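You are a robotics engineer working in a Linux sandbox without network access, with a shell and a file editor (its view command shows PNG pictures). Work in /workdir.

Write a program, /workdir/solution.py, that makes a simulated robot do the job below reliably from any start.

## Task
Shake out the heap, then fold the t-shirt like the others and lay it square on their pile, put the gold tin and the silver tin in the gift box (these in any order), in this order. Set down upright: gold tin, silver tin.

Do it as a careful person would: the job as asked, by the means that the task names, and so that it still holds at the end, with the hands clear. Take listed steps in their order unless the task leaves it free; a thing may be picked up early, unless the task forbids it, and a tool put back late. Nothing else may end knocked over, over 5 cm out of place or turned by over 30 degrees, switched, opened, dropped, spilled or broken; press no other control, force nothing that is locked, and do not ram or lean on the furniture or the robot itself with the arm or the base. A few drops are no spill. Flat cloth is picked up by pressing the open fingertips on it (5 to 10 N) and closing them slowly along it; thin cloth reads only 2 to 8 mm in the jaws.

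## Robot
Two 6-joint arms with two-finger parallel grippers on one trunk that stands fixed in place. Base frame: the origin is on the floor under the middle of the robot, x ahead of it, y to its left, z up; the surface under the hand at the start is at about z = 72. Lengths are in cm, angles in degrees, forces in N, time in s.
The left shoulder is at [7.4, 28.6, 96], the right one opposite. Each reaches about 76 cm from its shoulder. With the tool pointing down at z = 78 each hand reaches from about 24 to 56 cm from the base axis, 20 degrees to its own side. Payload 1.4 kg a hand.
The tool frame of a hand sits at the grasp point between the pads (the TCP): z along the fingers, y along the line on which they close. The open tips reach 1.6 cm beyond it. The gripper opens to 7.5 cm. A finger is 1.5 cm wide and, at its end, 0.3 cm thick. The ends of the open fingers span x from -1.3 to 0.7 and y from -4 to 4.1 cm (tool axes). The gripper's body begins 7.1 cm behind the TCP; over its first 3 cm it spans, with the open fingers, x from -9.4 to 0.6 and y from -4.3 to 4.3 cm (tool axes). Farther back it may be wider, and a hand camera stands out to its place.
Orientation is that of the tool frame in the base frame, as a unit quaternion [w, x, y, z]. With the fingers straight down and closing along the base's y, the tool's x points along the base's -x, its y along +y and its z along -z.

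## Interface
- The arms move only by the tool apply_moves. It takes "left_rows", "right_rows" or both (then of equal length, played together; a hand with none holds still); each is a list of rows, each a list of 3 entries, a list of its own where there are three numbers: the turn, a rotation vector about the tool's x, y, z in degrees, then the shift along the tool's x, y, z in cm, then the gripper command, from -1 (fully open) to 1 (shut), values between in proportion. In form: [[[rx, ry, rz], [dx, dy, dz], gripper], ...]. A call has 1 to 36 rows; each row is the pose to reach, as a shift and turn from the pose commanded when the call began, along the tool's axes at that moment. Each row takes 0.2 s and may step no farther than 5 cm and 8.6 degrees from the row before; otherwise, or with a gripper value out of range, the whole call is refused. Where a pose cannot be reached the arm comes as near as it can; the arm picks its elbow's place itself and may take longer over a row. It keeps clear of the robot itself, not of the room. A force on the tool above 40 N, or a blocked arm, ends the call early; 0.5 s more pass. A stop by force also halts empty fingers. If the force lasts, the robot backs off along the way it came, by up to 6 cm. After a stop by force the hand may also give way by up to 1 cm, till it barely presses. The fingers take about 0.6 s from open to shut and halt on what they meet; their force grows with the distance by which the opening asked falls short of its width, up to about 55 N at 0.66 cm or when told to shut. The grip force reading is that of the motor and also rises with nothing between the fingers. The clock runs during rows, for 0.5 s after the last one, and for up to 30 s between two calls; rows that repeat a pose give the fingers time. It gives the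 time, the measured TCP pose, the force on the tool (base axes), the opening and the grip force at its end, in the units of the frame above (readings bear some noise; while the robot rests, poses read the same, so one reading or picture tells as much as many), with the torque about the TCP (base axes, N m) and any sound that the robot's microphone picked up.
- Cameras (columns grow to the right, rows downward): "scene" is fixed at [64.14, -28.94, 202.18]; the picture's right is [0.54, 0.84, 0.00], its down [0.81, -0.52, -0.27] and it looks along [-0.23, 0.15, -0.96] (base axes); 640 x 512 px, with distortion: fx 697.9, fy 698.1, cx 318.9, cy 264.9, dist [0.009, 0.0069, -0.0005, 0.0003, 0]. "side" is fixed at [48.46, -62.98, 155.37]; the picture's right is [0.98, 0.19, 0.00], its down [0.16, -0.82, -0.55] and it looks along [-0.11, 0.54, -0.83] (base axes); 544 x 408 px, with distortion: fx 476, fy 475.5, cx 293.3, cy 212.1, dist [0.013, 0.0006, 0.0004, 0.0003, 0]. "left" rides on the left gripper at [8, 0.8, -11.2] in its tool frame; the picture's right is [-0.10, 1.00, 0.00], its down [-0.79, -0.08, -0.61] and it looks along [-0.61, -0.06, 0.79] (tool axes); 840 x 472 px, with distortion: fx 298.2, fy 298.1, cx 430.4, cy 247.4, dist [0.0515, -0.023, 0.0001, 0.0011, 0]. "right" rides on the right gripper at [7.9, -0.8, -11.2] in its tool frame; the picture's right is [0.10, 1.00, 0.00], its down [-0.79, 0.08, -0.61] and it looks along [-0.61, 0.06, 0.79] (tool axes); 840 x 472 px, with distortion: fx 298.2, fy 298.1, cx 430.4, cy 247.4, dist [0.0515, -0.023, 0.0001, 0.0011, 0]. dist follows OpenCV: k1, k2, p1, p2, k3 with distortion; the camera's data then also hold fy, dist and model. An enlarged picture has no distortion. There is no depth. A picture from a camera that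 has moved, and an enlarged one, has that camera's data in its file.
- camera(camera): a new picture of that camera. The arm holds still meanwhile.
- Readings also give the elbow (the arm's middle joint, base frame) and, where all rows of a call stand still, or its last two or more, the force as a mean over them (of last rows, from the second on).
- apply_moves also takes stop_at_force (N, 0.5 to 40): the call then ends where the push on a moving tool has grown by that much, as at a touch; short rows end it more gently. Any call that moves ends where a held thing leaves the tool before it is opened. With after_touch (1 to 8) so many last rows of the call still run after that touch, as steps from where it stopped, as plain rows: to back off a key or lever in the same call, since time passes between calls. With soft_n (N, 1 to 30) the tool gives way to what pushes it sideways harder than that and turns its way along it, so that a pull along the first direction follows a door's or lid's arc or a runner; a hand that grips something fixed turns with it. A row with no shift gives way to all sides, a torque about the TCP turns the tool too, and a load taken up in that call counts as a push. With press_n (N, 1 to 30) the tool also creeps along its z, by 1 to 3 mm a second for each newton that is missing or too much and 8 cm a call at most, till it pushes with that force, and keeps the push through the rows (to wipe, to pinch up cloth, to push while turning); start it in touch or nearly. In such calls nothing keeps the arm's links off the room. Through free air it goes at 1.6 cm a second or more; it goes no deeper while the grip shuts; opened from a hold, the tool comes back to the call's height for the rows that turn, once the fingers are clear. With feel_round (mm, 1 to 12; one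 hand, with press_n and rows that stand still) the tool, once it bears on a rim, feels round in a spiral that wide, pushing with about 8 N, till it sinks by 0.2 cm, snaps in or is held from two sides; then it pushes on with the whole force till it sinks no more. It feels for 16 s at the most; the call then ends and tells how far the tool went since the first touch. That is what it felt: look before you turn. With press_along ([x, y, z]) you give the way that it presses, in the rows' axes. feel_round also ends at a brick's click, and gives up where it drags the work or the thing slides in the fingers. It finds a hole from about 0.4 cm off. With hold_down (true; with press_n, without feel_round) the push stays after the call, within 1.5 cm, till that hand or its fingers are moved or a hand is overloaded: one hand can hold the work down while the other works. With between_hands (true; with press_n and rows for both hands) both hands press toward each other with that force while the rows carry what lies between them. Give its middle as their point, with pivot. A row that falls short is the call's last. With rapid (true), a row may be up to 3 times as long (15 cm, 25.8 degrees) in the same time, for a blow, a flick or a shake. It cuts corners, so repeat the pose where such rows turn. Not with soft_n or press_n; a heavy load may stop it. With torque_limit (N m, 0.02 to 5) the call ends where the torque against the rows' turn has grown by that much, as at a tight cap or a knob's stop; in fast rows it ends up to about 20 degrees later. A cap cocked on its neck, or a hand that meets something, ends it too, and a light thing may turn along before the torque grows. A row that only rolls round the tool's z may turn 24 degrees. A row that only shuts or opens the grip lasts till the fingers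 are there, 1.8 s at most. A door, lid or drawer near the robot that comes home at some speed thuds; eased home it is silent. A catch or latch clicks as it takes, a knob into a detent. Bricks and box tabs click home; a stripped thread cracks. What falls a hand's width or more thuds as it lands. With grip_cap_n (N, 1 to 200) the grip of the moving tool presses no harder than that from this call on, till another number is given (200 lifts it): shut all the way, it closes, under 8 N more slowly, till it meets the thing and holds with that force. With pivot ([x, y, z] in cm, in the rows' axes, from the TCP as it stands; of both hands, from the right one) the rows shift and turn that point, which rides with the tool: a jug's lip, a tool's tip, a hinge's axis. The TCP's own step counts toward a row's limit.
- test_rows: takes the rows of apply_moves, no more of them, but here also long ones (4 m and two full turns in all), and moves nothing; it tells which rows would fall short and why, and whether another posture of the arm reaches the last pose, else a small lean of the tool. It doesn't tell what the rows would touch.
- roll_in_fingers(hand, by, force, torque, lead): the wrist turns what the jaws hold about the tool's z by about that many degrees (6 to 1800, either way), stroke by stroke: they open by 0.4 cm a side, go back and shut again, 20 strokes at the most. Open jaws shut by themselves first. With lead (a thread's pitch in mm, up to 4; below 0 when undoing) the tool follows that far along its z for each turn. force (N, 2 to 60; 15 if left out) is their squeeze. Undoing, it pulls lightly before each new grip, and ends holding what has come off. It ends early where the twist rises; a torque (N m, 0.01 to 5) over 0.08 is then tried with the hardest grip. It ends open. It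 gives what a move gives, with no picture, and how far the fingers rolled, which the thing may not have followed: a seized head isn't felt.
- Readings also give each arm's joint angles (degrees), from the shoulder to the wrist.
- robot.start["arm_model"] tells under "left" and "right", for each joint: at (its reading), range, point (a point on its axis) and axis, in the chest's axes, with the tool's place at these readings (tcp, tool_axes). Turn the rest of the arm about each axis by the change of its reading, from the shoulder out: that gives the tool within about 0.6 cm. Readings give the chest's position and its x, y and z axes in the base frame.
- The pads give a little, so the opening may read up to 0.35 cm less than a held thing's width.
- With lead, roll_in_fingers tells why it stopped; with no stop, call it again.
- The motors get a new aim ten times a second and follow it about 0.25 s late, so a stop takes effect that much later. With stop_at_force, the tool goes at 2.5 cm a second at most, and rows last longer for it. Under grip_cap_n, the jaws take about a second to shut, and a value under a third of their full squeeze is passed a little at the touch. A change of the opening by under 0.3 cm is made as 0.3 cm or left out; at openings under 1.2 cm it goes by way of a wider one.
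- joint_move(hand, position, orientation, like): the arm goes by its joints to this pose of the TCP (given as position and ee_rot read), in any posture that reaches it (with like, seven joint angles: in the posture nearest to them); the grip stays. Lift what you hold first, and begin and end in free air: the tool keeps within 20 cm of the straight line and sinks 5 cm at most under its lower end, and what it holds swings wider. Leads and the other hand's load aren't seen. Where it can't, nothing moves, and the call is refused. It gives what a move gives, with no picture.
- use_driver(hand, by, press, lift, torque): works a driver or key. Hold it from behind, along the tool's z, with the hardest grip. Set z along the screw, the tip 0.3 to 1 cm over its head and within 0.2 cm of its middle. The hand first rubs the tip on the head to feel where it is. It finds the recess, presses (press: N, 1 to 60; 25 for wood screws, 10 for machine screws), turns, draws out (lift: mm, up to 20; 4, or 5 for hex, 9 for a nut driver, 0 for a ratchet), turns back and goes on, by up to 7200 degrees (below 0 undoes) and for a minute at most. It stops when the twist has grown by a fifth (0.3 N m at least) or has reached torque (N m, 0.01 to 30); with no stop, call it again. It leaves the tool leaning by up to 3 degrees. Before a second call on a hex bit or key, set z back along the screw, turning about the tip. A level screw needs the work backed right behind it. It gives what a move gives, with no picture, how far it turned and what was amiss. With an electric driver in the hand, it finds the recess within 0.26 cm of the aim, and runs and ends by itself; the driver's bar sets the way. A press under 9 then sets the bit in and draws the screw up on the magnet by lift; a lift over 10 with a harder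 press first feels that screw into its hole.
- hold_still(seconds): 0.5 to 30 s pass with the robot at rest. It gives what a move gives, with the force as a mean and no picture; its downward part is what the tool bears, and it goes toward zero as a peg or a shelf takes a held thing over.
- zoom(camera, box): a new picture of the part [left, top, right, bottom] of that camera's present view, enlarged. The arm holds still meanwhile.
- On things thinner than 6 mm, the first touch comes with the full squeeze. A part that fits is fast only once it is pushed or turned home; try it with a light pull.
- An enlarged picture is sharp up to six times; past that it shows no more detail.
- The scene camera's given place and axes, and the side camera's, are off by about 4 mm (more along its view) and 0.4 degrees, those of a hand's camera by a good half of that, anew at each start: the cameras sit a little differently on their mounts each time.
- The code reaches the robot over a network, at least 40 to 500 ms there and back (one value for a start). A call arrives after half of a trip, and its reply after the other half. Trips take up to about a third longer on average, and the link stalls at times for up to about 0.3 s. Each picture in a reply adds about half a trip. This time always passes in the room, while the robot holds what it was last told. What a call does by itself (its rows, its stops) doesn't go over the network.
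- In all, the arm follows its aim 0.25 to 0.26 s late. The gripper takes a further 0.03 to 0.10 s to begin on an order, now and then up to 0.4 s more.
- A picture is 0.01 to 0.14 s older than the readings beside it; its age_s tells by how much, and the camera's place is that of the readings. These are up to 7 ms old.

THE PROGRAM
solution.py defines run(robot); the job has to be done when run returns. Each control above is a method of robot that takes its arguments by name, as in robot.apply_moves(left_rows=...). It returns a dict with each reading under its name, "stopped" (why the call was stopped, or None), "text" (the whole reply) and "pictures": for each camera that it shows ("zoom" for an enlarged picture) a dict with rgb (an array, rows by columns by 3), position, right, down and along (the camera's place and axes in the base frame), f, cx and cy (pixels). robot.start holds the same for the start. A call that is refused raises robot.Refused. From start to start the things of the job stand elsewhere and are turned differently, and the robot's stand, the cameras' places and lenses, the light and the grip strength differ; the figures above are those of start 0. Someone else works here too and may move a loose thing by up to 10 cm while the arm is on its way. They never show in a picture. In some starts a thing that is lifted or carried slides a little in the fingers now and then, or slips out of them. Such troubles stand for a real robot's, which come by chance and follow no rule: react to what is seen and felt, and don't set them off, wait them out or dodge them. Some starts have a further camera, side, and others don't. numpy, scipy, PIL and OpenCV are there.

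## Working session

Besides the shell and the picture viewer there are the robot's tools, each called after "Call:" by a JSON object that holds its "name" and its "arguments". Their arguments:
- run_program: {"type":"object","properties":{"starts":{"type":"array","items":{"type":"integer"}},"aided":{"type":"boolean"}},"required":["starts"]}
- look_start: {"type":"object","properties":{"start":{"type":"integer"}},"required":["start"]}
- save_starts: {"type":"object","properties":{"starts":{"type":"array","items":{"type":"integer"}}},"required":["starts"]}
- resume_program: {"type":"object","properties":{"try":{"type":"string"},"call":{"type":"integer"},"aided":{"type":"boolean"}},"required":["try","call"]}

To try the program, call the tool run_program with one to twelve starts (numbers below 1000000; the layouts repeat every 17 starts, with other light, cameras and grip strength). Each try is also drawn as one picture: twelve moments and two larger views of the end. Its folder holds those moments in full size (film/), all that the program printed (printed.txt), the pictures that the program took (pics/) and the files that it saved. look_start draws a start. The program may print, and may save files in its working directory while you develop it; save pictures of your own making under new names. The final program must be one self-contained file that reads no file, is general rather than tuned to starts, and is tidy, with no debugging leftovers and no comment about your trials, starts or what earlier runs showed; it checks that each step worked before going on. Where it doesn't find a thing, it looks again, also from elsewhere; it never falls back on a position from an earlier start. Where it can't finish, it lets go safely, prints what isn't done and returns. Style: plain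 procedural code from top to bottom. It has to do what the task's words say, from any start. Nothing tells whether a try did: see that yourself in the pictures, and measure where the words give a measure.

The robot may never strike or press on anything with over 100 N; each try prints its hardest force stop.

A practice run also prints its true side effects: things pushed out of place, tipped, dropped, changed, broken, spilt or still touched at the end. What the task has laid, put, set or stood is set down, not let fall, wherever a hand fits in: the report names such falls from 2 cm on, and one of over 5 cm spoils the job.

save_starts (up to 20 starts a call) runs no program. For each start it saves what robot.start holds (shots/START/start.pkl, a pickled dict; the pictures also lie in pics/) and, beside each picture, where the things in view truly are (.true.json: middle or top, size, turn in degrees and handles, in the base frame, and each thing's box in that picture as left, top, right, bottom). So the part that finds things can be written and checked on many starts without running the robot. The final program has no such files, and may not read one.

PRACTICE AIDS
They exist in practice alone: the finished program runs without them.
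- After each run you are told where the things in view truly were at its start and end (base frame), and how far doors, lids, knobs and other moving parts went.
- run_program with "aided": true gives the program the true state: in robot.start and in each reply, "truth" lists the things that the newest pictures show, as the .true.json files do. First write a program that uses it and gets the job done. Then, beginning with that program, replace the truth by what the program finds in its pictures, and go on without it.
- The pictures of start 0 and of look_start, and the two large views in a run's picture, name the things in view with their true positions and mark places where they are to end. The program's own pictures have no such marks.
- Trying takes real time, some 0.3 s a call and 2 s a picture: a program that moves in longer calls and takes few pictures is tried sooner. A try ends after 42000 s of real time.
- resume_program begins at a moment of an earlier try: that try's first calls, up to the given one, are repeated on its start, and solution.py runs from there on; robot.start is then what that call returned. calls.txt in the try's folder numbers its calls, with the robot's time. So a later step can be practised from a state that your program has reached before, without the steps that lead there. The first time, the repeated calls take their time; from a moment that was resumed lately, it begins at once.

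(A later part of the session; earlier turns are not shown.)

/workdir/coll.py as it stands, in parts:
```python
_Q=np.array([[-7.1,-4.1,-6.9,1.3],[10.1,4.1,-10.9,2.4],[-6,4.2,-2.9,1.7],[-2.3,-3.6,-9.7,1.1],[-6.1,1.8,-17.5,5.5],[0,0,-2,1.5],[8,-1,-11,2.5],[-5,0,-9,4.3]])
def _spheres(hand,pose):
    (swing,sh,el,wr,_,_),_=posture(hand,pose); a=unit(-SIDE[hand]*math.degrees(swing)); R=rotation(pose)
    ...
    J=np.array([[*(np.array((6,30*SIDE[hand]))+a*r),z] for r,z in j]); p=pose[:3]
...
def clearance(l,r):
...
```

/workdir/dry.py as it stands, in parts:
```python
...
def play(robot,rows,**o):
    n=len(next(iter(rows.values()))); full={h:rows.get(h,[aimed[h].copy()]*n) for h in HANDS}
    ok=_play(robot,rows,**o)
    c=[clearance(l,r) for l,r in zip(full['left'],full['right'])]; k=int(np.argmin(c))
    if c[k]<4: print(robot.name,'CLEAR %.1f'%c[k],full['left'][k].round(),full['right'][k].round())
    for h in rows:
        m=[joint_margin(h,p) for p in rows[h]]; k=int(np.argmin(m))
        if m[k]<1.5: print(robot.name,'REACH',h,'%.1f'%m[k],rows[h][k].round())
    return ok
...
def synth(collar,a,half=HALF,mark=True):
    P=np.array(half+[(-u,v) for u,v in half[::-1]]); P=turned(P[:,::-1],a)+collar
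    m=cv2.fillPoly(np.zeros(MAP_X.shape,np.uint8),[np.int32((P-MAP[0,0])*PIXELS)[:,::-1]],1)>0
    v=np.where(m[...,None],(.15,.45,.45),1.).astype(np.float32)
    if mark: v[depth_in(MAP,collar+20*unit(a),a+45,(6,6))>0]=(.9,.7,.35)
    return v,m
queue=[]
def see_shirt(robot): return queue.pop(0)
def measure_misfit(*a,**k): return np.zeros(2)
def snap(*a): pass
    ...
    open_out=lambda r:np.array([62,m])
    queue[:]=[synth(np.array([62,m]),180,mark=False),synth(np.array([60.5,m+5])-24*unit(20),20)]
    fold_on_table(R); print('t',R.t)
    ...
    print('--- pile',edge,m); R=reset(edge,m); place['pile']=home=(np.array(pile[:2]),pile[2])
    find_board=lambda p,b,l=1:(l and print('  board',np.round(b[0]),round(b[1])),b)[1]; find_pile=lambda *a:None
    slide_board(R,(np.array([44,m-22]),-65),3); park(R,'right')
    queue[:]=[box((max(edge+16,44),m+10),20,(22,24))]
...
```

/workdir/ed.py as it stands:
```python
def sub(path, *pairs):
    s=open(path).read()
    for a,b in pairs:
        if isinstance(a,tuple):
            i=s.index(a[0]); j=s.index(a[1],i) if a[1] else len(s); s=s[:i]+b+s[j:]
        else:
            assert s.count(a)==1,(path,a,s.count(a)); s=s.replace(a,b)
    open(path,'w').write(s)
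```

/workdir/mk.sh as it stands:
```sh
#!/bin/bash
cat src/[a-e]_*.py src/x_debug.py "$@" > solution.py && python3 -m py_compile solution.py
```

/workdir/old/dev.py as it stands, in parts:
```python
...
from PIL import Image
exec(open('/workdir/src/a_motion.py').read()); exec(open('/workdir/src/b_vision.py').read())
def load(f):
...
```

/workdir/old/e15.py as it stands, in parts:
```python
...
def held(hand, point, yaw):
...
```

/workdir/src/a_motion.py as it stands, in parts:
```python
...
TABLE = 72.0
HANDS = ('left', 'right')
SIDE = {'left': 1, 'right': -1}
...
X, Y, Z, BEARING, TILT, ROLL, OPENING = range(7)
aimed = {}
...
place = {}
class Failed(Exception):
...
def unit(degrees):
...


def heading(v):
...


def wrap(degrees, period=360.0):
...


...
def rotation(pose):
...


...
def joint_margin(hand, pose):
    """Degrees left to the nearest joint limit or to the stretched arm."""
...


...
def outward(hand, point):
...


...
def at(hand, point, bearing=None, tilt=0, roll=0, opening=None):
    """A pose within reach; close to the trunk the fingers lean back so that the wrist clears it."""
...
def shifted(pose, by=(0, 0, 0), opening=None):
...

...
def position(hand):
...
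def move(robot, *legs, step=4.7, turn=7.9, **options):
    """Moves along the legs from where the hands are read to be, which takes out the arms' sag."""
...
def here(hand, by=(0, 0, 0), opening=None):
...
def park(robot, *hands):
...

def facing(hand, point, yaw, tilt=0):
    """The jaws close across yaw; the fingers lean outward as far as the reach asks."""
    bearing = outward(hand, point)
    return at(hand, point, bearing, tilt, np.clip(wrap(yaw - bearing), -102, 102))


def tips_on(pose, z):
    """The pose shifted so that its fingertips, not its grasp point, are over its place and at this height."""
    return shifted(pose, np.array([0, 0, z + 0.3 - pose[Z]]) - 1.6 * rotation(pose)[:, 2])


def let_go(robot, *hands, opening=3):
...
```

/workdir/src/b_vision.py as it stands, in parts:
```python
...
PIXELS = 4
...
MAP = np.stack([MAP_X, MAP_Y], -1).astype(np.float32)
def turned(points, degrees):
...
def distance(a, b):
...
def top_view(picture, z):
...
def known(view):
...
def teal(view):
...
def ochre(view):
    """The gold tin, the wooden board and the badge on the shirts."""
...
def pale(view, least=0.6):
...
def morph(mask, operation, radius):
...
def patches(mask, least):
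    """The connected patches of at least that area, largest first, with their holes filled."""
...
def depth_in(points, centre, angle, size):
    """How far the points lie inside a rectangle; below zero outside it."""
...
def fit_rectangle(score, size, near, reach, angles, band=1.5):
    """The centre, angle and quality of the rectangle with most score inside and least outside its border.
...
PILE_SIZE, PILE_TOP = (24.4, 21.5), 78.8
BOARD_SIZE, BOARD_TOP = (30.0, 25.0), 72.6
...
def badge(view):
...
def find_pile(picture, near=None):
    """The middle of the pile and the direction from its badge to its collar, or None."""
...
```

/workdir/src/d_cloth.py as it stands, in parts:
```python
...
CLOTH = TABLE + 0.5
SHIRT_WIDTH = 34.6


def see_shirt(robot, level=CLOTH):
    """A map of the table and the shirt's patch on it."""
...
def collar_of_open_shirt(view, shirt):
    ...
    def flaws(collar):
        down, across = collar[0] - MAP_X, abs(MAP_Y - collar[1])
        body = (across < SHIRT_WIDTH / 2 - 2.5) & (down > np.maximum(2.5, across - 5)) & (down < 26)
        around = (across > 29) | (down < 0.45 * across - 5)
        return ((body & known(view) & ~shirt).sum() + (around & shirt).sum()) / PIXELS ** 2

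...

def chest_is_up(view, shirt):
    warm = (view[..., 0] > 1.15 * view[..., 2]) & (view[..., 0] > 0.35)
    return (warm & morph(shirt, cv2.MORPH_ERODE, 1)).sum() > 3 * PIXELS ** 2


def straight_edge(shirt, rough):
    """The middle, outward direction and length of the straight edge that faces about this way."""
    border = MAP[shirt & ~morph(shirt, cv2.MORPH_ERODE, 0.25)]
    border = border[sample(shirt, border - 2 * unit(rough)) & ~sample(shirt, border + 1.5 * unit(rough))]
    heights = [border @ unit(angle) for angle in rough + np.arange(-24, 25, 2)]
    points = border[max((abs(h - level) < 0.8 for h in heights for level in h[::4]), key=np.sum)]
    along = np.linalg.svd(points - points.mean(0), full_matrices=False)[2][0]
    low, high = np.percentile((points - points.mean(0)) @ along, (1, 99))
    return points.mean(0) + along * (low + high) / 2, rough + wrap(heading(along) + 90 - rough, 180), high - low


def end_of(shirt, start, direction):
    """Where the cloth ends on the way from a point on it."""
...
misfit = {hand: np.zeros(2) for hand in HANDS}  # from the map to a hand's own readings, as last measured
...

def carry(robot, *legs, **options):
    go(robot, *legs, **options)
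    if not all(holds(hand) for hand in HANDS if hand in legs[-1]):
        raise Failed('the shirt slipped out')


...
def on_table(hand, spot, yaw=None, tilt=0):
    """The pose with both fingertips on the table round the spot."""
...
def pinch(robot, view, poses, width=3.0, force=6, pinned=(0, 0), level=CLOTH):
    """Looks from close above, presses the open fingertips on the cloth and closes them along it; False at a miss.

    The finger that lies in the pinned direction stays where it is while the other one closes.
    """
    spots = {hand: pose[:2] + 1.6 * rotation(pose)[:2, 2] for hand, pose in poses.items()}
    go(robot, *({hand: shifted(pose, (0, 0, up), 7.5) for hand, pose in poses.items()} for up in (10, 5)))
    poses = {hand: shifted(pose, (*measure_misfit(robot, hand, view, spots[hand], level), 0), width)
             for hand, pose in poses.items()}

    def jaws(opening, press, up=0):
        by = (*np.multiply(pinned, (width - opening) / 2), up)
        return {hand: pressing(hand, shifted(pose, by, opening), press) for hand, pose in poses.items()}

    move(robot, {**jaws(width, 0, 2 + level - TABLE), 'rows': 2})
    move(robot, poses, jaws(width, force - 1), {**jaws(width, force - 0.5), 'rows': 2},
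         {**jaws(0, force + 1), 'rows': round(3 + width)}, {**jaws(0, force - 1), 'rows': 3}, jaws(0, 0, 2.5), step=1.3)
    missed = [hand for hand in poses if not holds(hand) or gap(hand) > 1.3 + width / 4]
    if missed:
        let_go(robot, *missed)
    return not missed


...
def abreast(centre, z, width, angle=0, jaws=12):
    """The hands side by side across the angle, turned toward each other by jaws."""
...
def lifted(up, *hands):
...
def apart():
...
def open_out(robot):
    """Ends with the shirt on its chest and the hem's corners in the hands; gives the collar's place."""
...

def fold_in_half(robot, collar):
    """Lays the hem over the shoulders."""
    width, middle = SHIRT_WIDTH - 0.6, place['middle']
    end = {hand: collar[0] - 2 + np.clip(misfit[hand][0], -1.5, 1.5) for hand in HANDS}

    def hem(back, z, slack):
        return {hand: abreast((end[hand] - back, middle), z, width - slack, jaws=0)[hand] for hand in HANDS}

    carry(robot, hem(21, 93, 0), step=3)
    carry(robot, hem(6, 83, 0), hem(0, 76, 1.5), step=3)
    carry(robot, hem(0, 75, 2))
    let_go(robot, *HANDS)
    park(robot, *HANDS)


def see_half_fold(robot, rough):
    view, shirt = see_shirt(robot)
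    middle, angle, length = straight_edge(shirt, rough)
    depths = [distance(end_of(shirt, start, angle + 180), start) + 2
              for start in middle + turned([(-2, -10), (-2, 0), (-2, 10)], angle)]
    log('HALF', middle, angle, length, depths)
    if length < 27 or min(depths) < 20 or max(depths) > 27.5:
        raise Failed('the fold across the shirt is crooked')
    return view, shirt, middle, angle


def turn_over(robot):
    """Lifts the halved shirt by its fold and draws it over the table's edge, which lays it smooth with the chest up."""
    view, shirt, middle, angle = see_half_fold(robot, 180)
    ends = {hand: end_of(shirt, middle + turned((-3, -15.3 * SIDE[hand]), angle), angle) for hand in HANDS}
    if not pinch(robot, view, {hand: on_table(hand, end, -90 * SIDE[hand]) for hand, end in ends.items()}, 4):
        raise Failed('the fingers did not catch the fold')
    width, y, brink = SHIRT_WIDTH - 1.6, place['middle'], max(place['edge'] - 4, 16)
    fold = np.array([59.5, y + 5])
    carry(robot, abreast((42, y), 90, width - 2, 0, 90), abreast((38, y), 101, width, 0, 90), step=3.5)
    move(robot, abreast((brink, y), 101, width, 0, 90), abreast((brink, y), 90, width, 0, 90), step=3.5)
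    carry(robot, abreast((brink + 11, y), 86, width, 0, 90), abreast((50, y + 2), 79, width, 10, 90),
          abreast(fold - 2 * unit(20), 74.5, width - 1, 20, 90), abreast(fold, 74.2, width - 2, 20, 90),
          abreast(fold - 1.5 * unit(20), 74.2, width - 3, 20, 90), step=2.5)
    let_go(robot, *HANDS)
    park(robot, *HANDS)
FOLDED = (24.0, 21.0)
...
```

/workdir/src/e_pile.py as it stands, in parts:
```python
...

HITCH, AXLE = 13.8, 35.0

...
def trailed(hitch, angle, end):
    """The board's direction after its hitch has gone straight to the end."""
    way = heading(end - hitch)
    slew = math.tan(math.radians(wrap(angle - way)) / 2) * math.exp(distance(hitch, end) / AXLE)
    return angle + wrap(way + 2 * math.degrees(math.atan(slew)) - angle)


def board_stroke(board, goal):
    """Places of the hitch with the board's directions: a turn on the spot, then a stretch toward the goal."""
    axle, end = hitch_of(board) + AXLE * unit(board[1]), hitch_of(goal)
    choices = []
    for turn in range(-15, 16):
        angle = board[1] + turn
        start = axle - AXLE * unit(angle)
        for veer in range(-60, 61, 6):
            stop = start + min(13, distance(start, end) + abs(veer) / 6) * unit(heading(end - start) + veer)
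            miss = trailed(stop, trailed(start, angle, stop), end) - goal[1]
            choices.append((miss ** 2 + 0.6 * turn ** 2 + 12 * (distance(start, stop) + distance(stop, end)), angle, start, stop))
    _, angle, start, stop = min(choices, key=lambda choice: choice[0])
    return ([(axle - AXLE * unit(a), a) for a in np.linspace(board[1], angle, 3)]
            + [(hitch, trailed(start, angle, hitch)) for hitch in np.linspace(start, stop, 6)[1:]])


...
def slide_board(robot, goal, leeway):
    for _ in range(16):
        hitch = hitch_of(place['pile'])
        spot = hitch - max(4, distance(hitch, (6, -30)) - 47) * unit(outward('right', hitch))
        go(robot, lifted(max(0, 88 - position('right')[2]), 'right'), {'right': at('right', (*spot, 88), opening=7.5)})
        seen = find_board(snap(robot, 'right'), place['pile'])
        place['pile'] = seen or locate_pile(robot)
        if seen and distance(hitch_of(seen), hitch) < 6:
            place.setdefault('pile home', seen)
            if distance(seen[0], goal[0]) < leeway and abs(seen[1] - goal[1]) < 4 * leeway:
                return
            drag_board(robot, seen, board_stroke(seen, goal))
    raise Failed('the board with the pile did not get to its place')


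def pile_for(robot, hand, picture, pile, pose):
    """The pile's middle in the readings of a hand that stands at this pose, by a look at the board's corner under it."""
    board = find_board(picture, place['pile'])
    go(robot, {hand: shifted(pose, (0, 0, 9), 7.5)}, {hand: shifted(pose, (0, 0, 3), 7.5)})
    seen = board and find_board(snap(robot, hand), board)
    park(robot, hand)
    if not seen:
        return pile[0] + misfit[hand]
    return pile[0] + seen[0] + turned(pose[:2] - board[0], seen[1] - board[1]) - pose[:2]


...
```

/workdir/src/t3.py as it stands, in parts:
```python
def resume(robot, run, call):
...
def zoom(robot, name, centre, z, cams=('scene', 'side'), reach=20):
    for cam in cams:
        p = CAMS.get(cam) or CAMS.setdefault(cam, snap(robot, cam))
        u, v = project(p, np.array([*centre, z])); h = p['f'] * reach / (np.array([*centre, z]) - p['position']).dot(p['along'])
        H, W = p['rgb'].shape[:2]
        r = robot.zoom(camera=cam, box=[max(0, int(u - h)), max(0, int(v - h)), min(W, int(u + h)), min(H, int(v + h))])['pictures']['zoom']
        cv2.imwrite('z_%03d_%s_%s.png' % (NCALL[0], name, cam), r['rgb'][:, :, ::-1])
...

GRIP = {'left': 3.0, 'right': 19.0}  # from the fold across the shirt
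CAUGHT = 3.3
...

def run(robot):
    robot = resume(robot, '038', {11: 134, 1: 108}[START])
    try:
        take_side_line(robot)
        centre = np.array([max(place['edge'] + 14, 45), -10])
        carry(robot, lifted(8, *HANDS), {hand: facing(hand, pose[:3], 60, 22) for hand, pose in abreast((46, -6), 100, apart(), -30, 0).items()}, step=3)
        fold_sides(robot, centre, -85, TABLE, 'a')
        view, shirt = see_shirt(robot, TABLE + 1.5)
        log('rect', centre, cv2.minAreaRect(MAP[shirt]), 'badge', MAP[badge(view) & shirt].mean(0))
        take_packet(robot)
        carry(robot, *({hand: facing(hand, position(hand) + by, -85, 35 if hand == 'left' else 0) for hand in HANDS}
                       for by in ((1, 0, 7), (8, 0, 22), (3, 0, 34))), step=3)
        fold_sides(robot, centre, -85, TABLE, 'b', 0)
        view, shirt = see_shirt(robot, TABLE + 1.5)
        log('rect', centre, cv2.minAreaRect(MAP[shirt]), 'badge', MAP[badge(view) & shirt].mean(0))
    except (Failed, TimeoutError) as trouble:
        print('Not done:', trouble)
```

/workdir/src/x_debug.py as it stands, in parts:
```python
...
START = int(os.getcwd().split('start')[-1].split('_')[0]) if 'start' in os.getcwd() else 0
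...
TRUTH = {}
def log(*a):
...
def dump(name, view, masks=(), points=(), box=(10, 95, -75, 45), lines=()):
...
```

View /workdir/tmp/m.png

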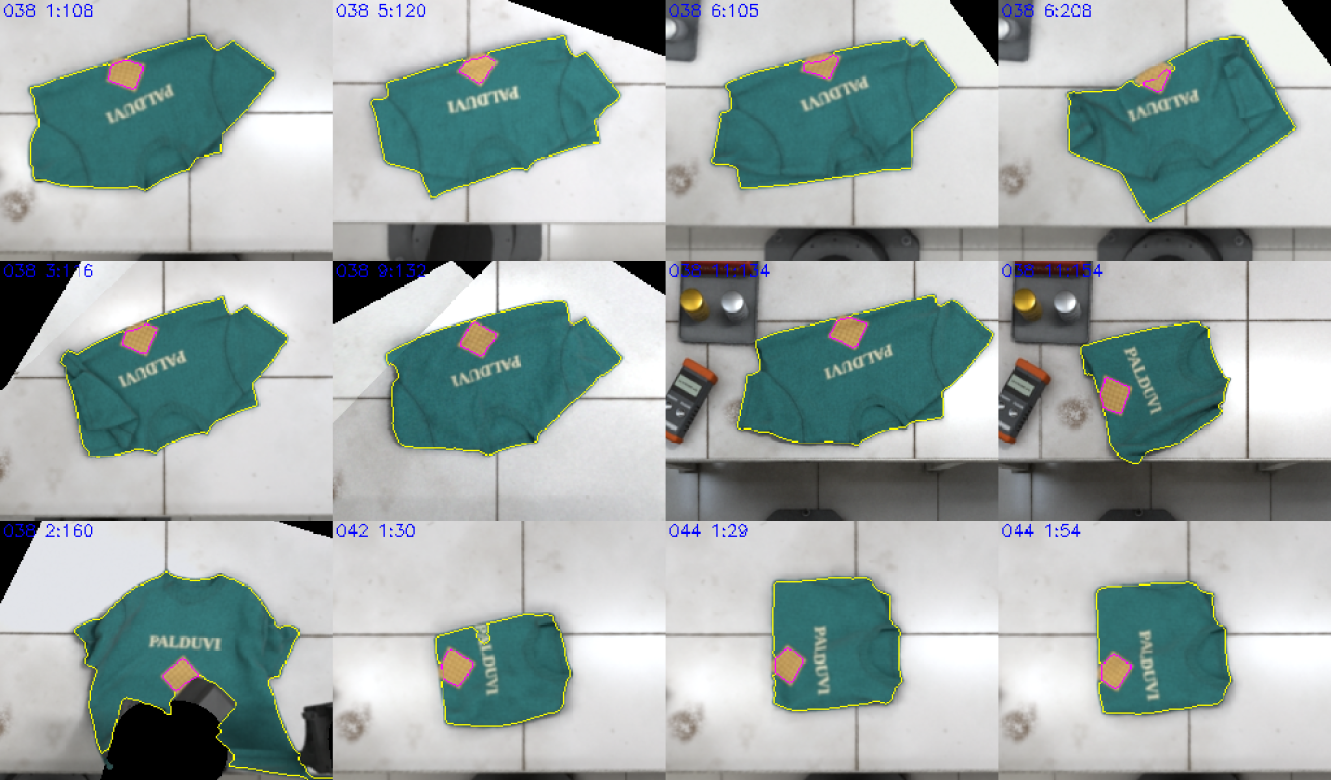

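```bash
cd /workdir && cp -r src old/src_044 && cat > tmp/e1.py <<'E'
from ed import sub
sub('src/d_cloth.py',
("SHIRT_WIDTH = 34.6\n", "SHIRT_WIDTH = 34.6\nFOLDED = (24.4, 21.5)\n"),
("return ((body & known(view) & ~shirt).sum()", "return ((body & pale(view, 0.55) & ~shirt).sum()"),
(("def chest_is_up", "def straight_edge"), '''def lettering(view, shirt):
    """The patch of the word that is printed across the chest, or None."""
    inside = morph(shirt, cv2.MORPH_ERODE, 0.75) & known(view) & ~morph(ochre(view), cv2.MORPH_DILATE, 0.75)
    light = view[..., 0] > np.median(view[inside & teal(view), 0]) + 0.2
    found = patches(morph(inside & light, cv2.MORPH_CLOSE, 1), 8)
    return found[0] if found else None


def chest_is_up(view, shirt):
    warm = (view[..., 0] > 1.15 * view[..., 2]) & (view[..., 0] > 0.35)
    return (warm & morph(shirt, cv2.MORPH_ERODE, 1)).sum() > 3 * PIXELS ** 2


def chest_of(view, shirt):
    """The middle of the lettering and the direction toward the collar."""
    word, mark = lettering(view, shirt), badge(view) & shirt
    if word is None or mark.sum() < 6 * PIXELS ** 2:
        raise Failed('the chest is not on top')
    points = MAP[word]
    rough = heading(points.mean(0) - MAP[mark].mean(0))
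    upward = rough + wrap(heading(np.linalg.svd(points - points.mean(0), full_matrices=False)[2][1]) - rough, 180)
    local = turned(points, -upward)
    log('word', np.ptp(local, axis=0), upward, rough)
    if not 11 < np.ptp(local[:, 1]) < 16:
        raise Failed('the chest does not lie flat')
    return turned((local.min(0) + local.max(0)) / 2, upward), upward


'''),
(("def fold_in_half", ""), '''def fold_in_half(robot, collar):
    """Lays the hem over the shoulders."""
    width = SHIRT_WIDTH - 0.6
    ends = {hand: collar + (np.clip(misfit[hand][0], -1.5, 1.5) - 3.7, 0) for hand in HANDS}

    def hem(back, z, slack):
        return {hand: abreast(ends[hand] - (back, 0), z, width - slack, jaws=0)[hand] for hand in HANDS}

    carry(robot, hem(20, 93, 0), step=3)
    carry(robot, hem(5, 83, 0), hem(0, 76, 1.5), step=3)
    carry(robot, hem(0, 75, 2))
    let_go(robot, *HANDS)
    park(robot, *HANDS)


def see_half_fold(robot, rough):
    view, shirt = see_shirt(robot)
    middle, angle, length = straight_edge(shirt, rough)
    depths = [distance(end_of(shirt, start, angle + 180), start) + 2
              for start in middle + turned([(-2, -10), (-2, 0), (-2, 10)], angle)]
    log('HALF', middle, angle, length, depths)
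    if length < 27 or min(depths) < 20 or max(depths) > 27.5:
        raise Failed('the fold across the shirt is crooked')
    return view, shirt, middle, angle


def turn_over(robot):
    """Lifts the halved shirt by its fold and draws it over the table's edge, which lays it smooth with the chest up."""
    view, shirt, middle, angle = see_half_fold(robot, 180)
    ends = {hand: end_of(shirt, middle + turned((-3, -15.3 * SIDE[hand]), angle), angle) for hand in HANDS}
    if not pinch(robot, view, {hand: on_table(hand, end, -90 * SIDE[hand]) for hand, end in ends.items()}, 4):
        raise Failed('the fingers did not catch the fold')
    edge, y = place['edge'], place['middle'] + 2
    brink, fold = max(edge - 8, 16), np.array([max(56.5, edge + 24.5), y + 2.5])
    low = np.interp(edge - brink, (3, 7), (93.5, 90))

    def hands(centre, z, angle=0, slack=0):
        return abreast(centre, z, SHIRT_WIDTH - 1.6 - slack, angle, 90)

    carry(robot, hands((42, y - 2), 90, slack=2), hands((38, y), 101), step=3.5)
    move(robot, hands((brink, y), 101), hands((brink, y), low), step=3.5)
    carry(robot, hands((edge + 5, y), low - 2), hands((edge / 2 + 27, y), low - 7, 4), hands((49, y + 0.5), 78.5, 12),
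          hands(fold - 2 * unit(20), 74.5, 20, 1), hands(fold, 74.2, 20, 2), hands(fold - 1.5 * unit(20), 74.2, 20, 3),
          step=2.5)
    let_go(robot, *HANDS)
    park(robot, *HANDS)


GRIP = {'left': 3.0, 'right': 19.0}  # where the hands hold the shirt's side, from the fold across it
ASLANT = -105  # the collar's direction while the folded shirt waits on the table


def take_side_line(robot):
    """Takes both ends of the line along which the shirt's left side is to be folded under."""
    view, shirt, _, angle = see_half_fold(robot, 20)
    chest, _ = chest_of(view, shirt)
    foot = end_of(shirt, chest + (FOLDED[1] / 2 - 0.6) * unit(angle + 90), angle)
    log('side line', foot, chest)
    for hand, yaws, tilt in (('left', (0, -8, -16), 0), ('right', (0,), 22)):
        poses = [on_table(hand, foot - GRIP[hand] * unit(angle), angle + yaw, tilt) for yaw in yaws]
        if not pinch(robot, view, {hand: min(poses, key=lambda pose: max(pose[TILT], 30))}, 7, 8):
            raise Failed('the fingers did not catch the side')
        if hand == 'left':
            carry(robot, {hand: tips_on(at(hand, (*fingertips(hand), TABLE + 4), -65, 32, 55), TABLE + 1.5)})
    raised = abreast((46, place['middle'] + 10), 100, apart(), -30, 0)
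    carry(robot, lifted(8, *HANDS), {hand: facing(hand, pose[:3], 60, 22) for hand, pose in raised.items()}, step=3)


def side_line(target, yaws, out, up, taut=0.7):
    """The hands along a line that runs with the target's length, so far out from its middle and above it."""
    centre, direction, level = target
    poses = {}
    for hand in HANDS:
        spot = centre + turned((GRIP[hand] - FOLDED[0] / 2 - SIDE[hand] * taut / 2, out), direction) + misfit[hand]
        pose = facing(hand, (*spot, level + up + 1), direction + yaws[hand], 30 if hand == 'left' else 0)
        poses[hand] = tips_on(pose, level + up)
    return poses


def fold_sides(robot, target, yaws, swing):
    """Lays the hanging shirt away from the robot and then back over itself, so that both sides end up under the chest."""
    def line(*where):
        return side_line(target, yaws, *where)

    carry(robot, line(-1, 39), {'rows': 2}, step=3.5)
    carry(robot, line(-1, 36), line(swing, 18), step=2.5)
    zoom(robot, 'turn', target[0] + (6, 0), target[2] + 8, ('side',))
    carry(robot, line(swing - 2, 11), line(6, 4.8), step=2.5)
    carry(robot, line(-5.4, 3.5), step=2.5)
    carry(robot, line(-5.4, 2.2, 0))


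def leave_folded(robot, target, yaws):
    """The fingers open on their way out, which smooths the cloth that they held."""
    move(robot, {**{hand: shifted(pose, opening=5) for hand, pose in side_line(target, yaws, -10, 2.8, 0).items()}, 'rows': 4})
    move(robot, {hand: here(hand, (2, 0, 6)) for hand in HANDS}, step=2)
    park(robot, *HANDS)


def see_packet(robot):
    """The folded shirt on the table: the middle and direction that it ought to have by its print, and its edges from there."""
    view, shirt = see_shirt(robot, TABLE + 1.5)
    chest, upward = chest_of(view, shirt)
    _, angle, _ = fit_rectangle(2.0 * shirt - 1, FOLDED, MAP[shirt].mean(0), 3, upward + np.arange(-5, 6, 5), 2.5)
    local = turned(MAP[shirt] - chest, -angle)
    centre = chest + (local[:, 0].min() + local[:, 0].max()) / 2 * unit(angle)
    log('PACKET', centre, angle, 'print', upward, 'length', np.ptp(local[:, 0]), 'near', local[:, 1].min(), 'far', local[:, 1].max(),
        'fill', len(local) / PIXELS ** 2 / np.ptp(local, axis=0).prod())
    zoom(robot, 'packet', centre, TABLE + 2)
    return view, shirt, centre, angle


def fold_on_table(robot):
    fold_in_half(robot, open_out(robot))
    turn_over(robot)
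    fold_flipped(robot)


def fold_flipped(robot, swing=16):
    take_side_line(robot)
    misfit.update(dict.fromkeys(HANDS, np.zeros(2)))
    target, yaws = (np.array([max(place['edge'] + 14, 44), place['middle'] + 12]), ASLANT, TABLE), dict.fromkeys(HANDS, 180)
    fold_sides(robot, target, yaws, swing)
    leave_folded(robot, target, yaws)
'''),
("def carry(robot", '''def fingertips(hand):
    return position(hand)[:2] + 1.6 * rotation(aimed[hand])[:2, 2]


def carry(robot'''))
sub('src/e_pile.py',
("HITCH, AXLE = 13.8, 35.0", "HITCH, AXLE = 13.8, 38.0"),
("    slew = math.tan(math.radians(wrap(angle - way)) / 2) * math.exp(distance(hitch, end) / AXLE)",
 "    lag = AXLE + 6 * unit(angle - way)[0]\n    slew = math.tan(math.radians(wrap(angle - way)) / 2) * math.exp(distance(hitch, end) / lag)"),
("+ 12 * (distance", "+ 4 * (distance"),
("    for _ in range(16):\n        hitch", "    for strokes in range(18):\n        hitch"),
("            if distance(seen[0], goal[0]) < leeway and abs(seen[1] - goal[1]) < 4 * leeway:",
 "            if max(distance(seen[0], goal[0]), abs(seen[1] - goal[1]) / 5) < leeway * np.clip(strokes / 6, 1, 2):"),
(("def pile_for", ""), '''RETAKEN = {'left': 0, 'right': 180}  # the hands' yaws from the collar's direction


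def take_packet(robot, view, shirt, centre, angle, level):
    """Takes both ends of the folded shirt's near edge and lifts it till it hangs."""
    for hand in ('right', 'left'):
        spot = end_of(shirt, centre + (GRIP[hand] - FOLDED[0] / 2) * unit(angle), angle - 90) + unit(angle + 90)
        pose = on_table(hand, spot, angle + RETAKEN[hand], 36 if hand == 'left' else 0)
        if not pinch(robot, view, {hand: shifted(pose, (0, 0, level - TABLE))}, 6.5, 7, unit(angle + 90), level + 1.5):
            raise Failed('the fingers did not catch the folded shirt')
    carry(robot, *(side_line((centre, angle, level), RETAKEN, *where) for where in ((-5, 10, 0), (2, 24), (0, 37))), step=3)


def lay_on_pile(robot):
    pile = find_pile(snap(robot, 'scene'), place['pile'][0]) or place['pile']
    log('pile', pile, place['pile'])
    zoom(robot, 'pile', pile[0], PILE_TOP, ('scene',))
    take_packet(robot, *see_packet(robot), TABLE)
    target = (*pile[:2], PILE_TOP)
    fold_sides(robot, target, RETAKEN, 16)
    dump('held', top_view(snap(robot, 'scene'), PILE_TOP + 1.5))
    zoom(robot, 'held', pile[0], PILE_TOP)
    snap(robot, 'left'); snap(robot, 'right')
    leave_folded(robot, target, RETAKEN)
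    dump('laid', top_view(snap(robot, 'scene'), PILE_TOP + 1.5))
    zoom(robot, 'laid', pile[0], PILE_TOP)
    return pile


def board_goal():
    x = max(place['edge'] + 9, 39)
    return np.array([x, place['middle'] - 19]), -80 + 2.5 * (x - 39)
'''))
sub('src/d_cloth.py',("    move(robot, {**jaws(width, 0, 2 + level - TABLE), 'rows': 2})","    move(robot, {**jaws(width, 0, 3.2), 'rows': 2})"))
sub('src/a_motion.py',("np.clip(wrap(yaw - bearing), -102, 102))","np.clip(wrap(yaw - bearing), -112, 112))"))
s=open('src/t3.py').read()
open('src/x_debug.py','a').write(s[:s.index("GRIP = {")].replace("for cam in cams:","for cam in [c for c in cams if c in place['cameras']]:"))
sub('dry.py',("def see_shirt(robot): return queue.pop(0)","def see_shirt(robot,level=0): return queue.pop(0)\ndef zoom(*a): pass"),
("    return v,m\nqueue","    if mark: v[depth_in(MAP,collar+14*unit(a),a,(2.4,13.7))>0]=(.9,.9,.8)\n    return v,m\nqueue"),
("np.array([60.5,m+5])","np.array([max(56.5,edge+24.5)+.5,m+4.5])"),
(("    slide_board(R,(np.array([44",""),'''    hitch_depth=lambda *a:0
    slide_board(R,board_goal(),2); park(R,'right')
    c=np.array((max(edge+14,44),m+12)); queue[:]=[synth(c+12.2*unit(ASLANT),ASLANT+180,[(0,0),(10.7,0),(10.7,24.4)])]
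    lay_on_pile(R); slide_board(R,home,2); print('t',R.t)
'''),("print('  board',np.round(b[0]),round(b[1]))","print(' ',np.round(b[0]),round(b[1]),end='')"))
E
PYTHONPATH=. python3 tmp/e1.py && time python3 dry.py 2>&1 | cut -c1-260
```

```text
--- 33.7 -17
pinch:163 CLEAR 3.9 [ 52.  -3.  75. -65.  32.  55.   0.] [ 37. -10.  77.  20.  22.   0.   7.]
pinch:164 CLEAR 3.1 [ 52.  -3.  75. -65.  32.  55.   0.] [ 37. -10.  74.  20.  22.   0.   7.]
take_side_line:387 CLEAR -0.4 [ 50.   0. 100. -34.  24.  94.   0.] [ 42. -14. 100.  24.  22.  36.   0.]
fold_sides:406 CLEAR 0.0 [ 50.   1. 103. -33.  26.  97.   0.] [ 42. -14. 103.  24.  25.  40.   0.]
fold_sides:407 CLEAR 1.4 [ 49.   5. 110. -31.  30. 106.   0.] [ 44. -12. 110.  25.  28.  50.   0.]
fold_sides:409 CLEAR 0.9 [ 55.   3.  78. -29.  30. 104.   0.] [ 52. -13.  79.  20.   2.  55.   0.]
fold_sides:410 CLEAR 1.0 [ 53.   4.  78. -29.  30. 104.   0.] [ 49. -13.  78.  22.   2.  53.   0.]
fold_sides:411 CLEAR 0.9 [ 44.   6.  76. -32.  30. 107.   0.] [ 41. -10.  76.  30.   0.  45.   0.]
leave_folded:416 CLEAR 0.9 [ 43.   6.  76. -33.  30. 108.   1.] [ 40. -10.  76.  31.   0.  44.   1.]
leave_folded:417 CLEAR 1.0 [ 40.   7.  78. -34.  30. 109.   5.] [37. -9. 78. 35.  0. 40.  5.]
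park:250 CLEAR 1.0 [ 42.   7.  85. -34.  30. 109.   5.] [38. -9. 85. 35.  0. 40.  5.]
t 183.99999999999997
--- 18.7 -10
pinch:163 CLEAR 3.9 [ 50.   4.  75. -65.  32.  55.   0.] [35. -3. 77. 20. 22.  0.  7.]
pinch:164 CLEAR 3.1 [ 50.   4.  75. -65.  32.  55.   0.] [35. -3. 74. 20. 22.  0.  7.]
take_side_line:387 CLEAR -0.7 [ 50.   7. 100. -27.  22.  87.   0.] [ 42.  -7. 100.  32.  22.  28.   0.]
fold_sides:406 CLEAR -0.3 [ 49.   8. 103. -27.  24.  90.   0.] [ 42.  -7. 103.  33.  24.  30.   0.]
fold_sides:407 CLEAR 0.3 [ 61.   7.  92. -22.  30.  97.   0.] [57. -9. 92. 22. 26. 53.  0.]
fold_sides:409 CLEAR 0.4 [ 61.   8.  89. -22.  30.  97.   0.] [56. -9. 89. 23. 23. 52.  0.]
fold_sides:410 CLEAR 0.6 [ 49.  11.  78. -24.  30.  99.   0.] [46. -6. 78. 32.  2. 43.  0.]
fold_sides:411 CLEAR 0.4 [ 40.  13.  76. -27.  30. 102.   0.] [37. -3. 76. 41.  0. 34.  0.]
leave_folded:416 CLEAR 0.4 [ 39.  13.  76. -27.  30. 102.   1.] [36. -3. 76. 42.  0. 33.  1.]
leave_folded:417 CLEAR 0.5 [ 37.  14.  78. -28.  30. 103.   5.] [33. -2. 78. 47.  0. 28.  5.]
park:250 CLEAR 0.6 [ 38.  14.  85. -28.  30. 103.   5.] [35. -2. 85. 47.  0. 28.  5.]
t 184.39999999999995
--- 28.5 -13
pinch:163 CLEAR 3.9 [ 50.   1.  75. -65.  32.  55.   0.] [35. -6. 77. 20. 22.  0.  7.]
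pinch:164 CLEAR 3.1 [ 50.   1.  75. -65.  32.  55.   0.] [35. -6. 74. 20. 22.  0.  7.]
take_side_line:387 CLEAR -0.6 [ 50.   4. 100. -30.  22.  90.   0.] [ 42. -10. 100.  29.  22.  31.   0.]
fold_sides:406 CLEAR -0.3 [ 49.   5. 103. -30.  24.  93.   0.] [ 42. -10. 103.  30.  24.  33.   0.]
fold_sides:407 CLEAR 0.7 [ 61.   4.  92. -25.  32. 100.   0.] [ 57. -12.  92.  19.  24.  56.   0.]
fold_sides:409 CLEAR 0.6 [ 58.   5.  83. -26.  30. 101.   0.] [ 54. -11.  84.  22.  13.  53.   0.]
fold_sides:410 CLEAR 0.9 [ 49.   8.  78. -27.  30. 102.   0.] [46. -9. 78. 28.  0. 47.  0.]
fold_sides:411 CLEAR 0.7 [ 40.  10.  76. -31.  30. 106.   0.] [37. -6. 76. 38.  0. 37.  0.]
leave_folded:416 CLEAR 0.7 [ 39.  10.  76. -31.  30. 106.   1.] [36. -6. 76. 39.  0. 36.  1.]
leave_folded:417 CLEAR 0.9 [ 37.  11.  78. -32.  30. 107.   5.] [33. -5. 78. 43.  0. 32.  5.]
park:250 CLEAR 0.9 [ 38.  11.  85. -32.  30. 107.   5.] [35. -5. 85. 43.  0. 32.  5.]
t 184.19999999999996
[('HALF', array([ 38.04999924, -13.125     ]), 180.0, np.float64(34.75), [np.float64(21.125), np.float64(23.125), np.float64(21.125)]), ('HALF', array([56.81201968, -8.5594424 ]), 19.905774576807545, np.float64(34.653285636901856), [np.float64(21.125), np.floa
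--- pile 33.7 -17
  [ 56. -74.] 13  [ 47. -70.] 0  [ 42. -63.] -16  [ 40. -55.] -32  [ 41. -47.] -49  [ 43. -39.] -65  [ 43. -36.] -69pinch:155 CLEAR 1.7 [  41.    7.   84. -105.   36.    0.    8.] [ 39. -10.  76.  75.   0.   0.   0.]
pinch:163 CLEAR 3.0 [  41.    7.   78. -105.   36.    0.    7.] [ 39. -10.  76.  75.   0.   0.   0.]
pinch:164 CLEAR 3.6 [  41.    7.   76. -105.   36.    0.    6.] [ 39. -10.  76.  75.   0.   0.   0.]
take_packet:117 CLEAR 0.3 [ 45.   5.  84. -33.  30. -72.   0.] [ 41. -10.  84.  29.   0.  46.   0.]
fold_sides:406 CLEAR 3.9 [ 48.   2. 111. -33.  43. -68.   0.] [ 45. -15. 112.  20.  31.  57.   0.]
Traceback (most recent call last):
  File "/workdir/dry.py", line 70, in <module>
    lay_on_pile(R); slide_board(R,home,2); print('t',R.t)
    ~~~~~~~~~~~^^^
  File "<string>", line 127, in lay_on_pile
  File "<string>", line 61, in top_view
  File "<string>", line 21, in project
TypeError: 'NoneType' object is not subscriptable
real	0m2.710s
user	0m2.798s
sys	0m0.108s
```

```bash
cd /workdir && cat > tmp/k1.py <<'E'
exec(open('/workdir/dev.py').read())
def line(target,out,up,L,R):
    c,d,level=target; P={}
    for h,(db,tilt,yaw) in (('left',L),('right',R)):
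        spot=c+turned((GRIP[h]-12.2-SIDE[h]*.35,out),d); b=outward(h,spot)+db
        P[h]=tips_on(at(h,(*spot,level+up+1),b,tilt,wrap(d+yaw-b)),level+up)
    return P
def ev(ts,path,L,R):
    r=[(clearance(P['left'],P['right']),joint_margin('left',P['left']),joint_margin('right',P['right']),-P['left'][TILT]) for t in ts for P in [line(t,*w,L,R) for w in path]]
    return np.min(r,0).round(1)
T=[(np.array([47.7,-5]),-105,72),(np.array([44,2]),-105,72)]
path=[(-1,39),(16,18),(6,5),(-5,3),(-10,3)]
for L in [(0,30,180),(0,40,180),(-20,30,180),(-20,36,170),(-30,32,165),(-15,36,170),(0,36,160),(0,36,0),(-20,36,0),(-40,36,0),(-30,42,0)]:
    print(L,*[ev(T,path,L,R) for R in ((0,0,180),(30,12,180),(0,0,165))], ev([(np.array([46,-5]),-120,72)],[(0,28)],L,(0,22,180)))
print('pile')
T=[(np.array([42.7,-36]),-71,78.8),(np.array([39,-36]),-80,78.8),(np.array([39,-29]),-80,78.8)]
for L in [(0,36,0),(-10,36,0),(-20,36,0),(10,36,0)]:
    print(L,*[ev([t],path,L,(0,0,180)) for t in T])
for t in T:
  for w in path: print(w,*[p[:6].round() for p in line(t,*w,(0,36,0),(0,0,180)).values()])
E
python3 tmp/k1.py
```

```text
(0, 30, 180) [  0.3  13.9  13.2 -44. ] [  1.4  13.9  12.8 -44. ] [  1.1  13.9  13.1 -44. ] [  0.9  28.5  23.9 -30. ]
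(0, 40, 180) [  1.3  15.4  13.2 -44. ] [  2.   15.4  12.8 -44. ] [  1.5  15.4  13.1 -44. ] [  1.2  31.9  23.9 -40. ]
(-20, 30, 180) [  2.3  13.9  13.2 -50. ] [  3.3  13.9  12.8 -50. ] [  3.   13.9  13.1 -50. ] [  2.5  23.9  23.9 -30. ]
(-20, 36, 170) [  3.7  14.3  13.2 -52. ] [  4.5  14.3  12.8 -52. ] [  4.1  14.3  13.1 -52. ] [  4.   32.2  23.9 -36. ]
(-30, 32, 165) [  4.2  14.4  13.2 -60. ] [  5.2  14.4  12.8 -60. ] [  4.5  14.4  13.1 -60. ] [  5.   16.8  23.9 -32. ]
(-15, 36, 170) [  3.   16.3  13.2 -50. ] [  3.8  16.3  12.8 -50. ] [  3.5  16.3  13.1 -50. ] [  3.3  34.6  23.9 -36. ]
(0, 36, 160) [  1.7  15.2  13.2 -48. ] [  2.6  15.2  12.8 -48. ] [  1.9  15.2  13.1 -48. ] [  1.8  34.5  23.9 -36. ]
(0, 36, 0) [  0.5  15.5  13.2 -50. ] [  2.   15.5  12.8 -50. ] [  0.8  15.5  13.1 -50. ] [  2.   33.7  23.9 -36. ]
(-20, 36, 0) [  2.3  14.8  13.2 -50. ] [  4.1  14.8  12.8 -50. ] [  2.5  14.8  13.1 -50. ] [  4.3  33.2  23.9 -36. ]
(-40, 36, 0) [  3.4  12.3  13.2 -62. ] [  5.7  12.3  12.8 -62. ] [  3.4  12.3  13.1 -62. ] [  6.   23.2  23.9 -36. ]
(-30, 42, 0) [  3.2  16.3  13.2 -54. ] [  5.5  16.3  12.8 -54. ] [  3.4  16.3  13.1 -54. ] [  5.9  33.3  23.9 -42. ]
pile
(0, 36, 0) [  6.   19.9 -41.4 -88. ] [  5.   18.4  -5.8 -84. ] [  4.1  19.4   9.6 -72. ]
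(-10, 36, 0) [  6.4  20.2 -41.4 -90. ] [  5.3  17.9  -5.8 -86. ] [  4.5  18.5   9.6 -72. ]
(-20, 36, 0) [  6.4  18.4 -41.4 -94. ] [  5.8  17.4  -5.8 -88. ] [  4.8  18.8   9.6 -76. ]
(10, 36, 0) [  5.8  19.8 -41.4 -90. ] [  4.8  20.2  -5.8 -86. ] [  3.6  17.2   9.6 -74. ]
(-1, 39) [ 38. -26. 118. -60.  88. -11.] [ 44. -43. 120. -19.   0. 128.]
(16, 18) [ 54. -21.  98. -47.  74. -24.] [ 60. -37.  99.  -8.  16. 117.]
(6, 5) [ 44. -24.  85. -54.  56. -17.] [ 51. -41.  86. -14.   0. 123.]
(-5, 3) [ 34. -28.  83. -64.  48.  -7.] [ 40. -44.  84. -23.   0. 132.]
(-10, 3) [ 30. -29.  83. -68.  48.  -3.] [ 36. -46.  84. -28.   0. 137.]
(-1, 39) [ 36. -25. 118. -62.  84. -18.] [ 38. -43. 119. -22.  32. 122.]
(16, 18) [ 52. -23.  98. -49.  74. -31.] [ 56. -40.  99. -12.  12. 112.]
(6, 5) [ 43. -25.  85. -56.  52. -24.] [ 46. -42.  86. -17.   0. 117.]
(-5, 3) [ 32. -26.  83. -65.  42. -15.] [ 35. -44.  84. -25.   0. 125.]
(-10, 3) [ 27. -27.  83. -70.  40. -10.] [ 30. -45.  84. -31.   0. 131.]
(-1, 39) [ 36. -18. 119. -59.  72. -21.] [ 38. -36. 119. -11.  38. 111.]
(16, 18) [ 52. -16.  98. -45.  60. -35.] [ 56. -33.  99.  -4.  14. 104.]
(6, 5) [ 43. -18.  85. -53.  38. -27.] [ 46. -35.  86.  -7.   0. 107.]
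(-5, 3) [ 32. -20.  83. -62.  36. -18.] [ 35. -37.  84. -13.   2. 113.]
(-10, 3) [ 27. -20.  83. -67.  36. -13.] [ 30. -38.  84. -18.  -1. 118.]
```

```bash
cd /workdir && cat > tmp/e1.py <<'E'
from ed import sub
sub('src/a_motion.py',(("def facing(","def tips_on"),'''def facing(hand, point, yaw, tilt=0, bearing=None):
    """The jaws close across yaw; the fingers lean outward as far as the reach asks."""
    ahead = outward(hand, point)
    bearing = ahead if bearing is None else bearing
    return at(hand, point, bearing, tilt, ahead + np.clip(wrap(yaw - ahead), -102, 102 if tilt else 112) - bearing)


'''))
sub('src/d_cloth.py',
("        pose = facing(hand, (*spot, level + up + 1), direction + yaws[hand], 30 if hand == 'left' else 0)\n        poses[hand] = tips_on(pose, level + up)\n",
 "        lean = (34, min(outward(hand, spot), -46)) if hand == 'left' else ()\n        poses[hand] = tips_on(facing(hand, (*spot, level + up + 1), direction + yaws[hand], *lean), level + up)\n"),
(("    raised = abreast((46","\n\ndef side_line"),""),
("    fold_sides(robot, target, yaws, swing)\n    leave","    carry(robot, lifted(8, *HANDS), side_line((target[0], ASLANT - 15, TABLE), yaws, 0, 27, 0), step=3)\n    fold_sides(robot, target, yaws, swing)\n    leave"))
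sub('dry.py',("def zoom(*a): pass","def zoom(*a): pass\ntop_view=zoom"),("if c[k]<4","if c[k]<2"))
E
PYTHONPATH=. python3 tmp/e1.py && time python3 dry.py 2>&1 | cut -c1-260
```

```text
--- 33.7 -17
fold_flipped:442 CLEAR 0.7 [ 52.   1.  93. -54.  33.  83.   0.] [ 41. -10.  93.  24.  19.  19.   0.]
t 183.99999999999997
--- 18.7 -10
fold_flipped:442 CLEAR 0.9 [ 49.   8.  93. -54.  33.  83.   0.] [38. -3. 93. 29. 19. 13.  0.]
t 184.19999999999996
--- 28.5 -13
fold_flipped:442 CLEAR 0.7 [ 49.   5.  95. -52.  33.  89.   0.] [39. -7. 95. 29. 17. 17.  0.]
t 183.99999999999997
[('HALF', array([ 38.04999924, -13.125     ]), 180.0, np.float64(34.75), [np.float64(21.125), np.float64(23.125), np.float64(21.125)]), ('HALF', array([56.81201968, -8.5594424 ]), 19.905774576807545, np.float64(34.653285636901856), [np.float64(21.125), np.floa
--- pile 33.7 -17
  [ 56. -74.] 13  [ 47. -70.] 0  [ 42. -63.] -16  [ 40. -55.] -32  [ 41. -47.] -49  [ 43. -39.] -65  [ 43. -36.] -69pinch:155 CLEAR 1.7 [  41.    7.   84. -105.   36.    0.    8.] [ 39. -10.  76.  75.   0.   0.   0.]
take_packet:117 CLEAR 1.6 [ 45.   6.  84. -46.  34. -59.   0.] [ 41. -10.  84.  29.   0.  46.   0.]
  [ 43. -36.] -69  [ 33. -44.] -39  [ 34. -53.] -25  [ 39. -60.] -15  [ 46. -66.] -5  [ 53. -72.] 7  [ 56. -74.] 13t 218.00000000000009
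--- pile 18.7 -10
  [ 39. -78.] -20  [ 41. -70.] -37  [ 42. -62.] -53  [ 41. -52.] -65  [ 40. -43.] -73  [ 39. -32.] -78  [ 39. -30.] -79pinch:155 CLEAR 1.7 [  37.   14.   84. -105.   36.    0.    8.] [36. -3. 76. 75.  0.  0.  0.]
take_packet:117 CLEAR 1.6 [ 41.  13.  84. -46.  34. -59.   0.] [37. -3. 84. 40.  0. 35.  0.]
  [ 39. -30.] -79  [ 36. -38.] -67  [ 36. -48.] -59  [ 38. -58.] -51  [ 38. -66.] -39  [ 39. -75.] -24  [ 39. -77.] -19t 219.20000000000002
--- pile 28.5 -17
  [ 46 -82] 0  [ 39. -75.] -15  [ 37. -67.] -31  [ 37. -59.] -48  [ 37. -50.] -62  [ 39. -41.] -74  [ 39. -37.] -79pinch:155 CLEAR 1.7 [  37.    7.   84. -105.   36.    0.    8.] [ 36. -10.  76.  75.   0.   0.   0.]
take_packet:117 CLEAR 1.6 [ 41.   6.  84. -46.  34. -59.   0.] [ 37. -10.  84.  32.   0.  43.   0.]
  [ 39. -37.] -79  [ 30. -42.] -55  [ 30. -51.] -43  [ 34. -59.] -34  [ 39. -68.] -25  [ 43. -75.] -12  [ 45. -81.] -1t 218.60000000000005
--- pile 23 -10
  [ 46 -60] -21  [ 39. -54.] -29  [ 35. -45.] -42  [ 35. -37.] -56  [ 39. -30.] -72pinch:155 CLEAR 1.7 [  37.   14.   84. -105.   36.    0.    8.] [36. -3. 76. 75.  0.  0.  0.]
take_packet:117 CLEAR 1.6 [ 41.  13.  84. -46.  34. -59.   0.] [37. -3. 84. 40.  0. 35.  0.]
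  [ 39. -30.] -72  [ 31. -35.] -50  [ 31. -44.] -36  [ 37. -52.] -28  [ 44. -59.] -23  [ 46. -60.] -22t 181.6
real	0m6.237s
user	0m6.265s
sys	0m0.158s
```

```bash
cd /workdir && cat > tmp/e1.py <<'E'
from ed import sub
sub('src/e_pile.py',
(("            choices.append((miss","    _, angle, start, stop = min"),'''            overhang = max(0, max(place['edge'] + 2.5, 26) - min(start[0], stop[0]))
            length = distance(start, stop) + distance(stop, end)
            choices.append((miss ** 2 + 0.6 * turn ** 2 + 6 * length + 60 * overhang ** 2, angle, start, stop))
'''),
(("def board_goal",""),'''def board_goal():
    """Where both hands reach the pile, beside the folded shirt and clear of the table's edge."""
    x = max(place['edge'] + 11, 41)
    direction = np.interp(x, (41, 45), (-77, -60))
    return np.array([x, place['middle'] - 2 - abs(unit(direction + 90)) @ BOARD_SIZE / 2]), direction
'''))
open('src/t3.py','w').write('''

def run(robot):
    robot = resume(robot, '038', {11: 134, 1: 108}[START])
    try:
        fold_flipped(robot)
        see_packet(robot)
        slide_board(robot, board_goal(), 2); park(robot, 'right')
        pile = lay_on_pile(robot)
        log('TRUE', TRUTH)
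    except (Failed, TimeoutError) as trouble:
        print('Not done:', trouble)
''')
E
PYTHONPATH=. python3 tmp/e1.py && python3 dry.py 2>&1 | sed -n '/--- pile/,$p' | cut -c1-230; ./mk.sh src/t3.py
```

```text
--- pile 33.7 -17
  [ 56. -74.] 13  [ 51. -67.] -5  [ 49. -59.] -23  [ 47. -51.] -39  [ 46. -42.] -53  [ 46. -39.] -57pinch:155 CLEAR 1.7 [  41.    7.   84. -105.   36.    0.    8.] [ 39. -10.  76.  75.   0.   0.   0.]
take_packet:119 CLEAR 1.6 [ 45.   6.  84. -46.  34. -59.   0.] [ 41. -10.  84.  29.   0.  46.   0.]
  [ 46. -39.] -57  [ 46. -49.] -45  [ 47. -57.] -33  [ 49. -65.] -21  [ 50. -72.] -5  [ 55. -76.] 3  [ 56. -76.] 4  [ 57. -76.] 4t 220.2
--- pile 18.7 -10
  [ 39. -78.] -20  [ 43. -71.] -38  [ 45. -62.] -55  [ 44. -53.] -67  [ 43. -42.] -73  [ 41. -32.] -76  [ 41. -30.] -77pinch:155 CLEAR 1.7 [  37.   14.   84. -105.   36.    0.    8.] [36. -3. 76. 75.  0.  0.  0.]
take_packet:119 CLEAR 1.6 [ 41.  13.  84. -46.  34. -59.   0.] [37. -3. 84. 40.  0. 35.  0.]
  [ 41. -30.] -77  [ 40. -40.] -69  [ 40. -50.] -61  [ 41. -59.] -51  [ 41. -68.] -38  [ 39. -76.] -22  [ 39. -77.] -19t 218.20000000000007
--- pile 28.5 -17
  [ 46 -82] 0  [ 44. -74.] -19  [ 42. -65.] -36  [ 41. -56.] -52  [ 41. -46.] -64  [ 41. -38.] -73pinch:155 CLEAR 1.7 [  37.    7.   84. -105.   36.    0.    8.] [ 36. -10.  76.  75.   0.   0.   0.]
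take_packet:119 CLEAR 1.6 [ 41.   6.  84. -46.  34. -59.   0.] [ 37. -10.  84.  32.   0.  43.   0.]
  [ 41. -38.] -73  [ 38. -49.] -57  [ 40. -58.] -48  [ 42. -67.] -38  [ 44. -76.] -25  [ 45. -83.] -12  [ 46. -84.] -8t 207.8
--- pile 23 -10
  [ 46 -60] -21  [ 41. -52.] -34  [ 39. -43.] -48  [ 40. -34.] -63  [ 42. -30.] -72pinch:155 CLEAR 1.7 [  37.   14.   84. -105.   36.    0.    8.] [36. -3. 76. 75.  0.  0.  0.]
take_packet:119 CLEAR 1.6 [ 41.  13.  84. -46.  34. -59.   0.] [37. -3. 84. 40.  0. 35.  0.]
  [ 42. -30.] -72  [ 36. -38.] -52  [ 37. -47.] -40  [ 40. -56.] -29  [ 45. -60.] -25t 166.60000000000002
```

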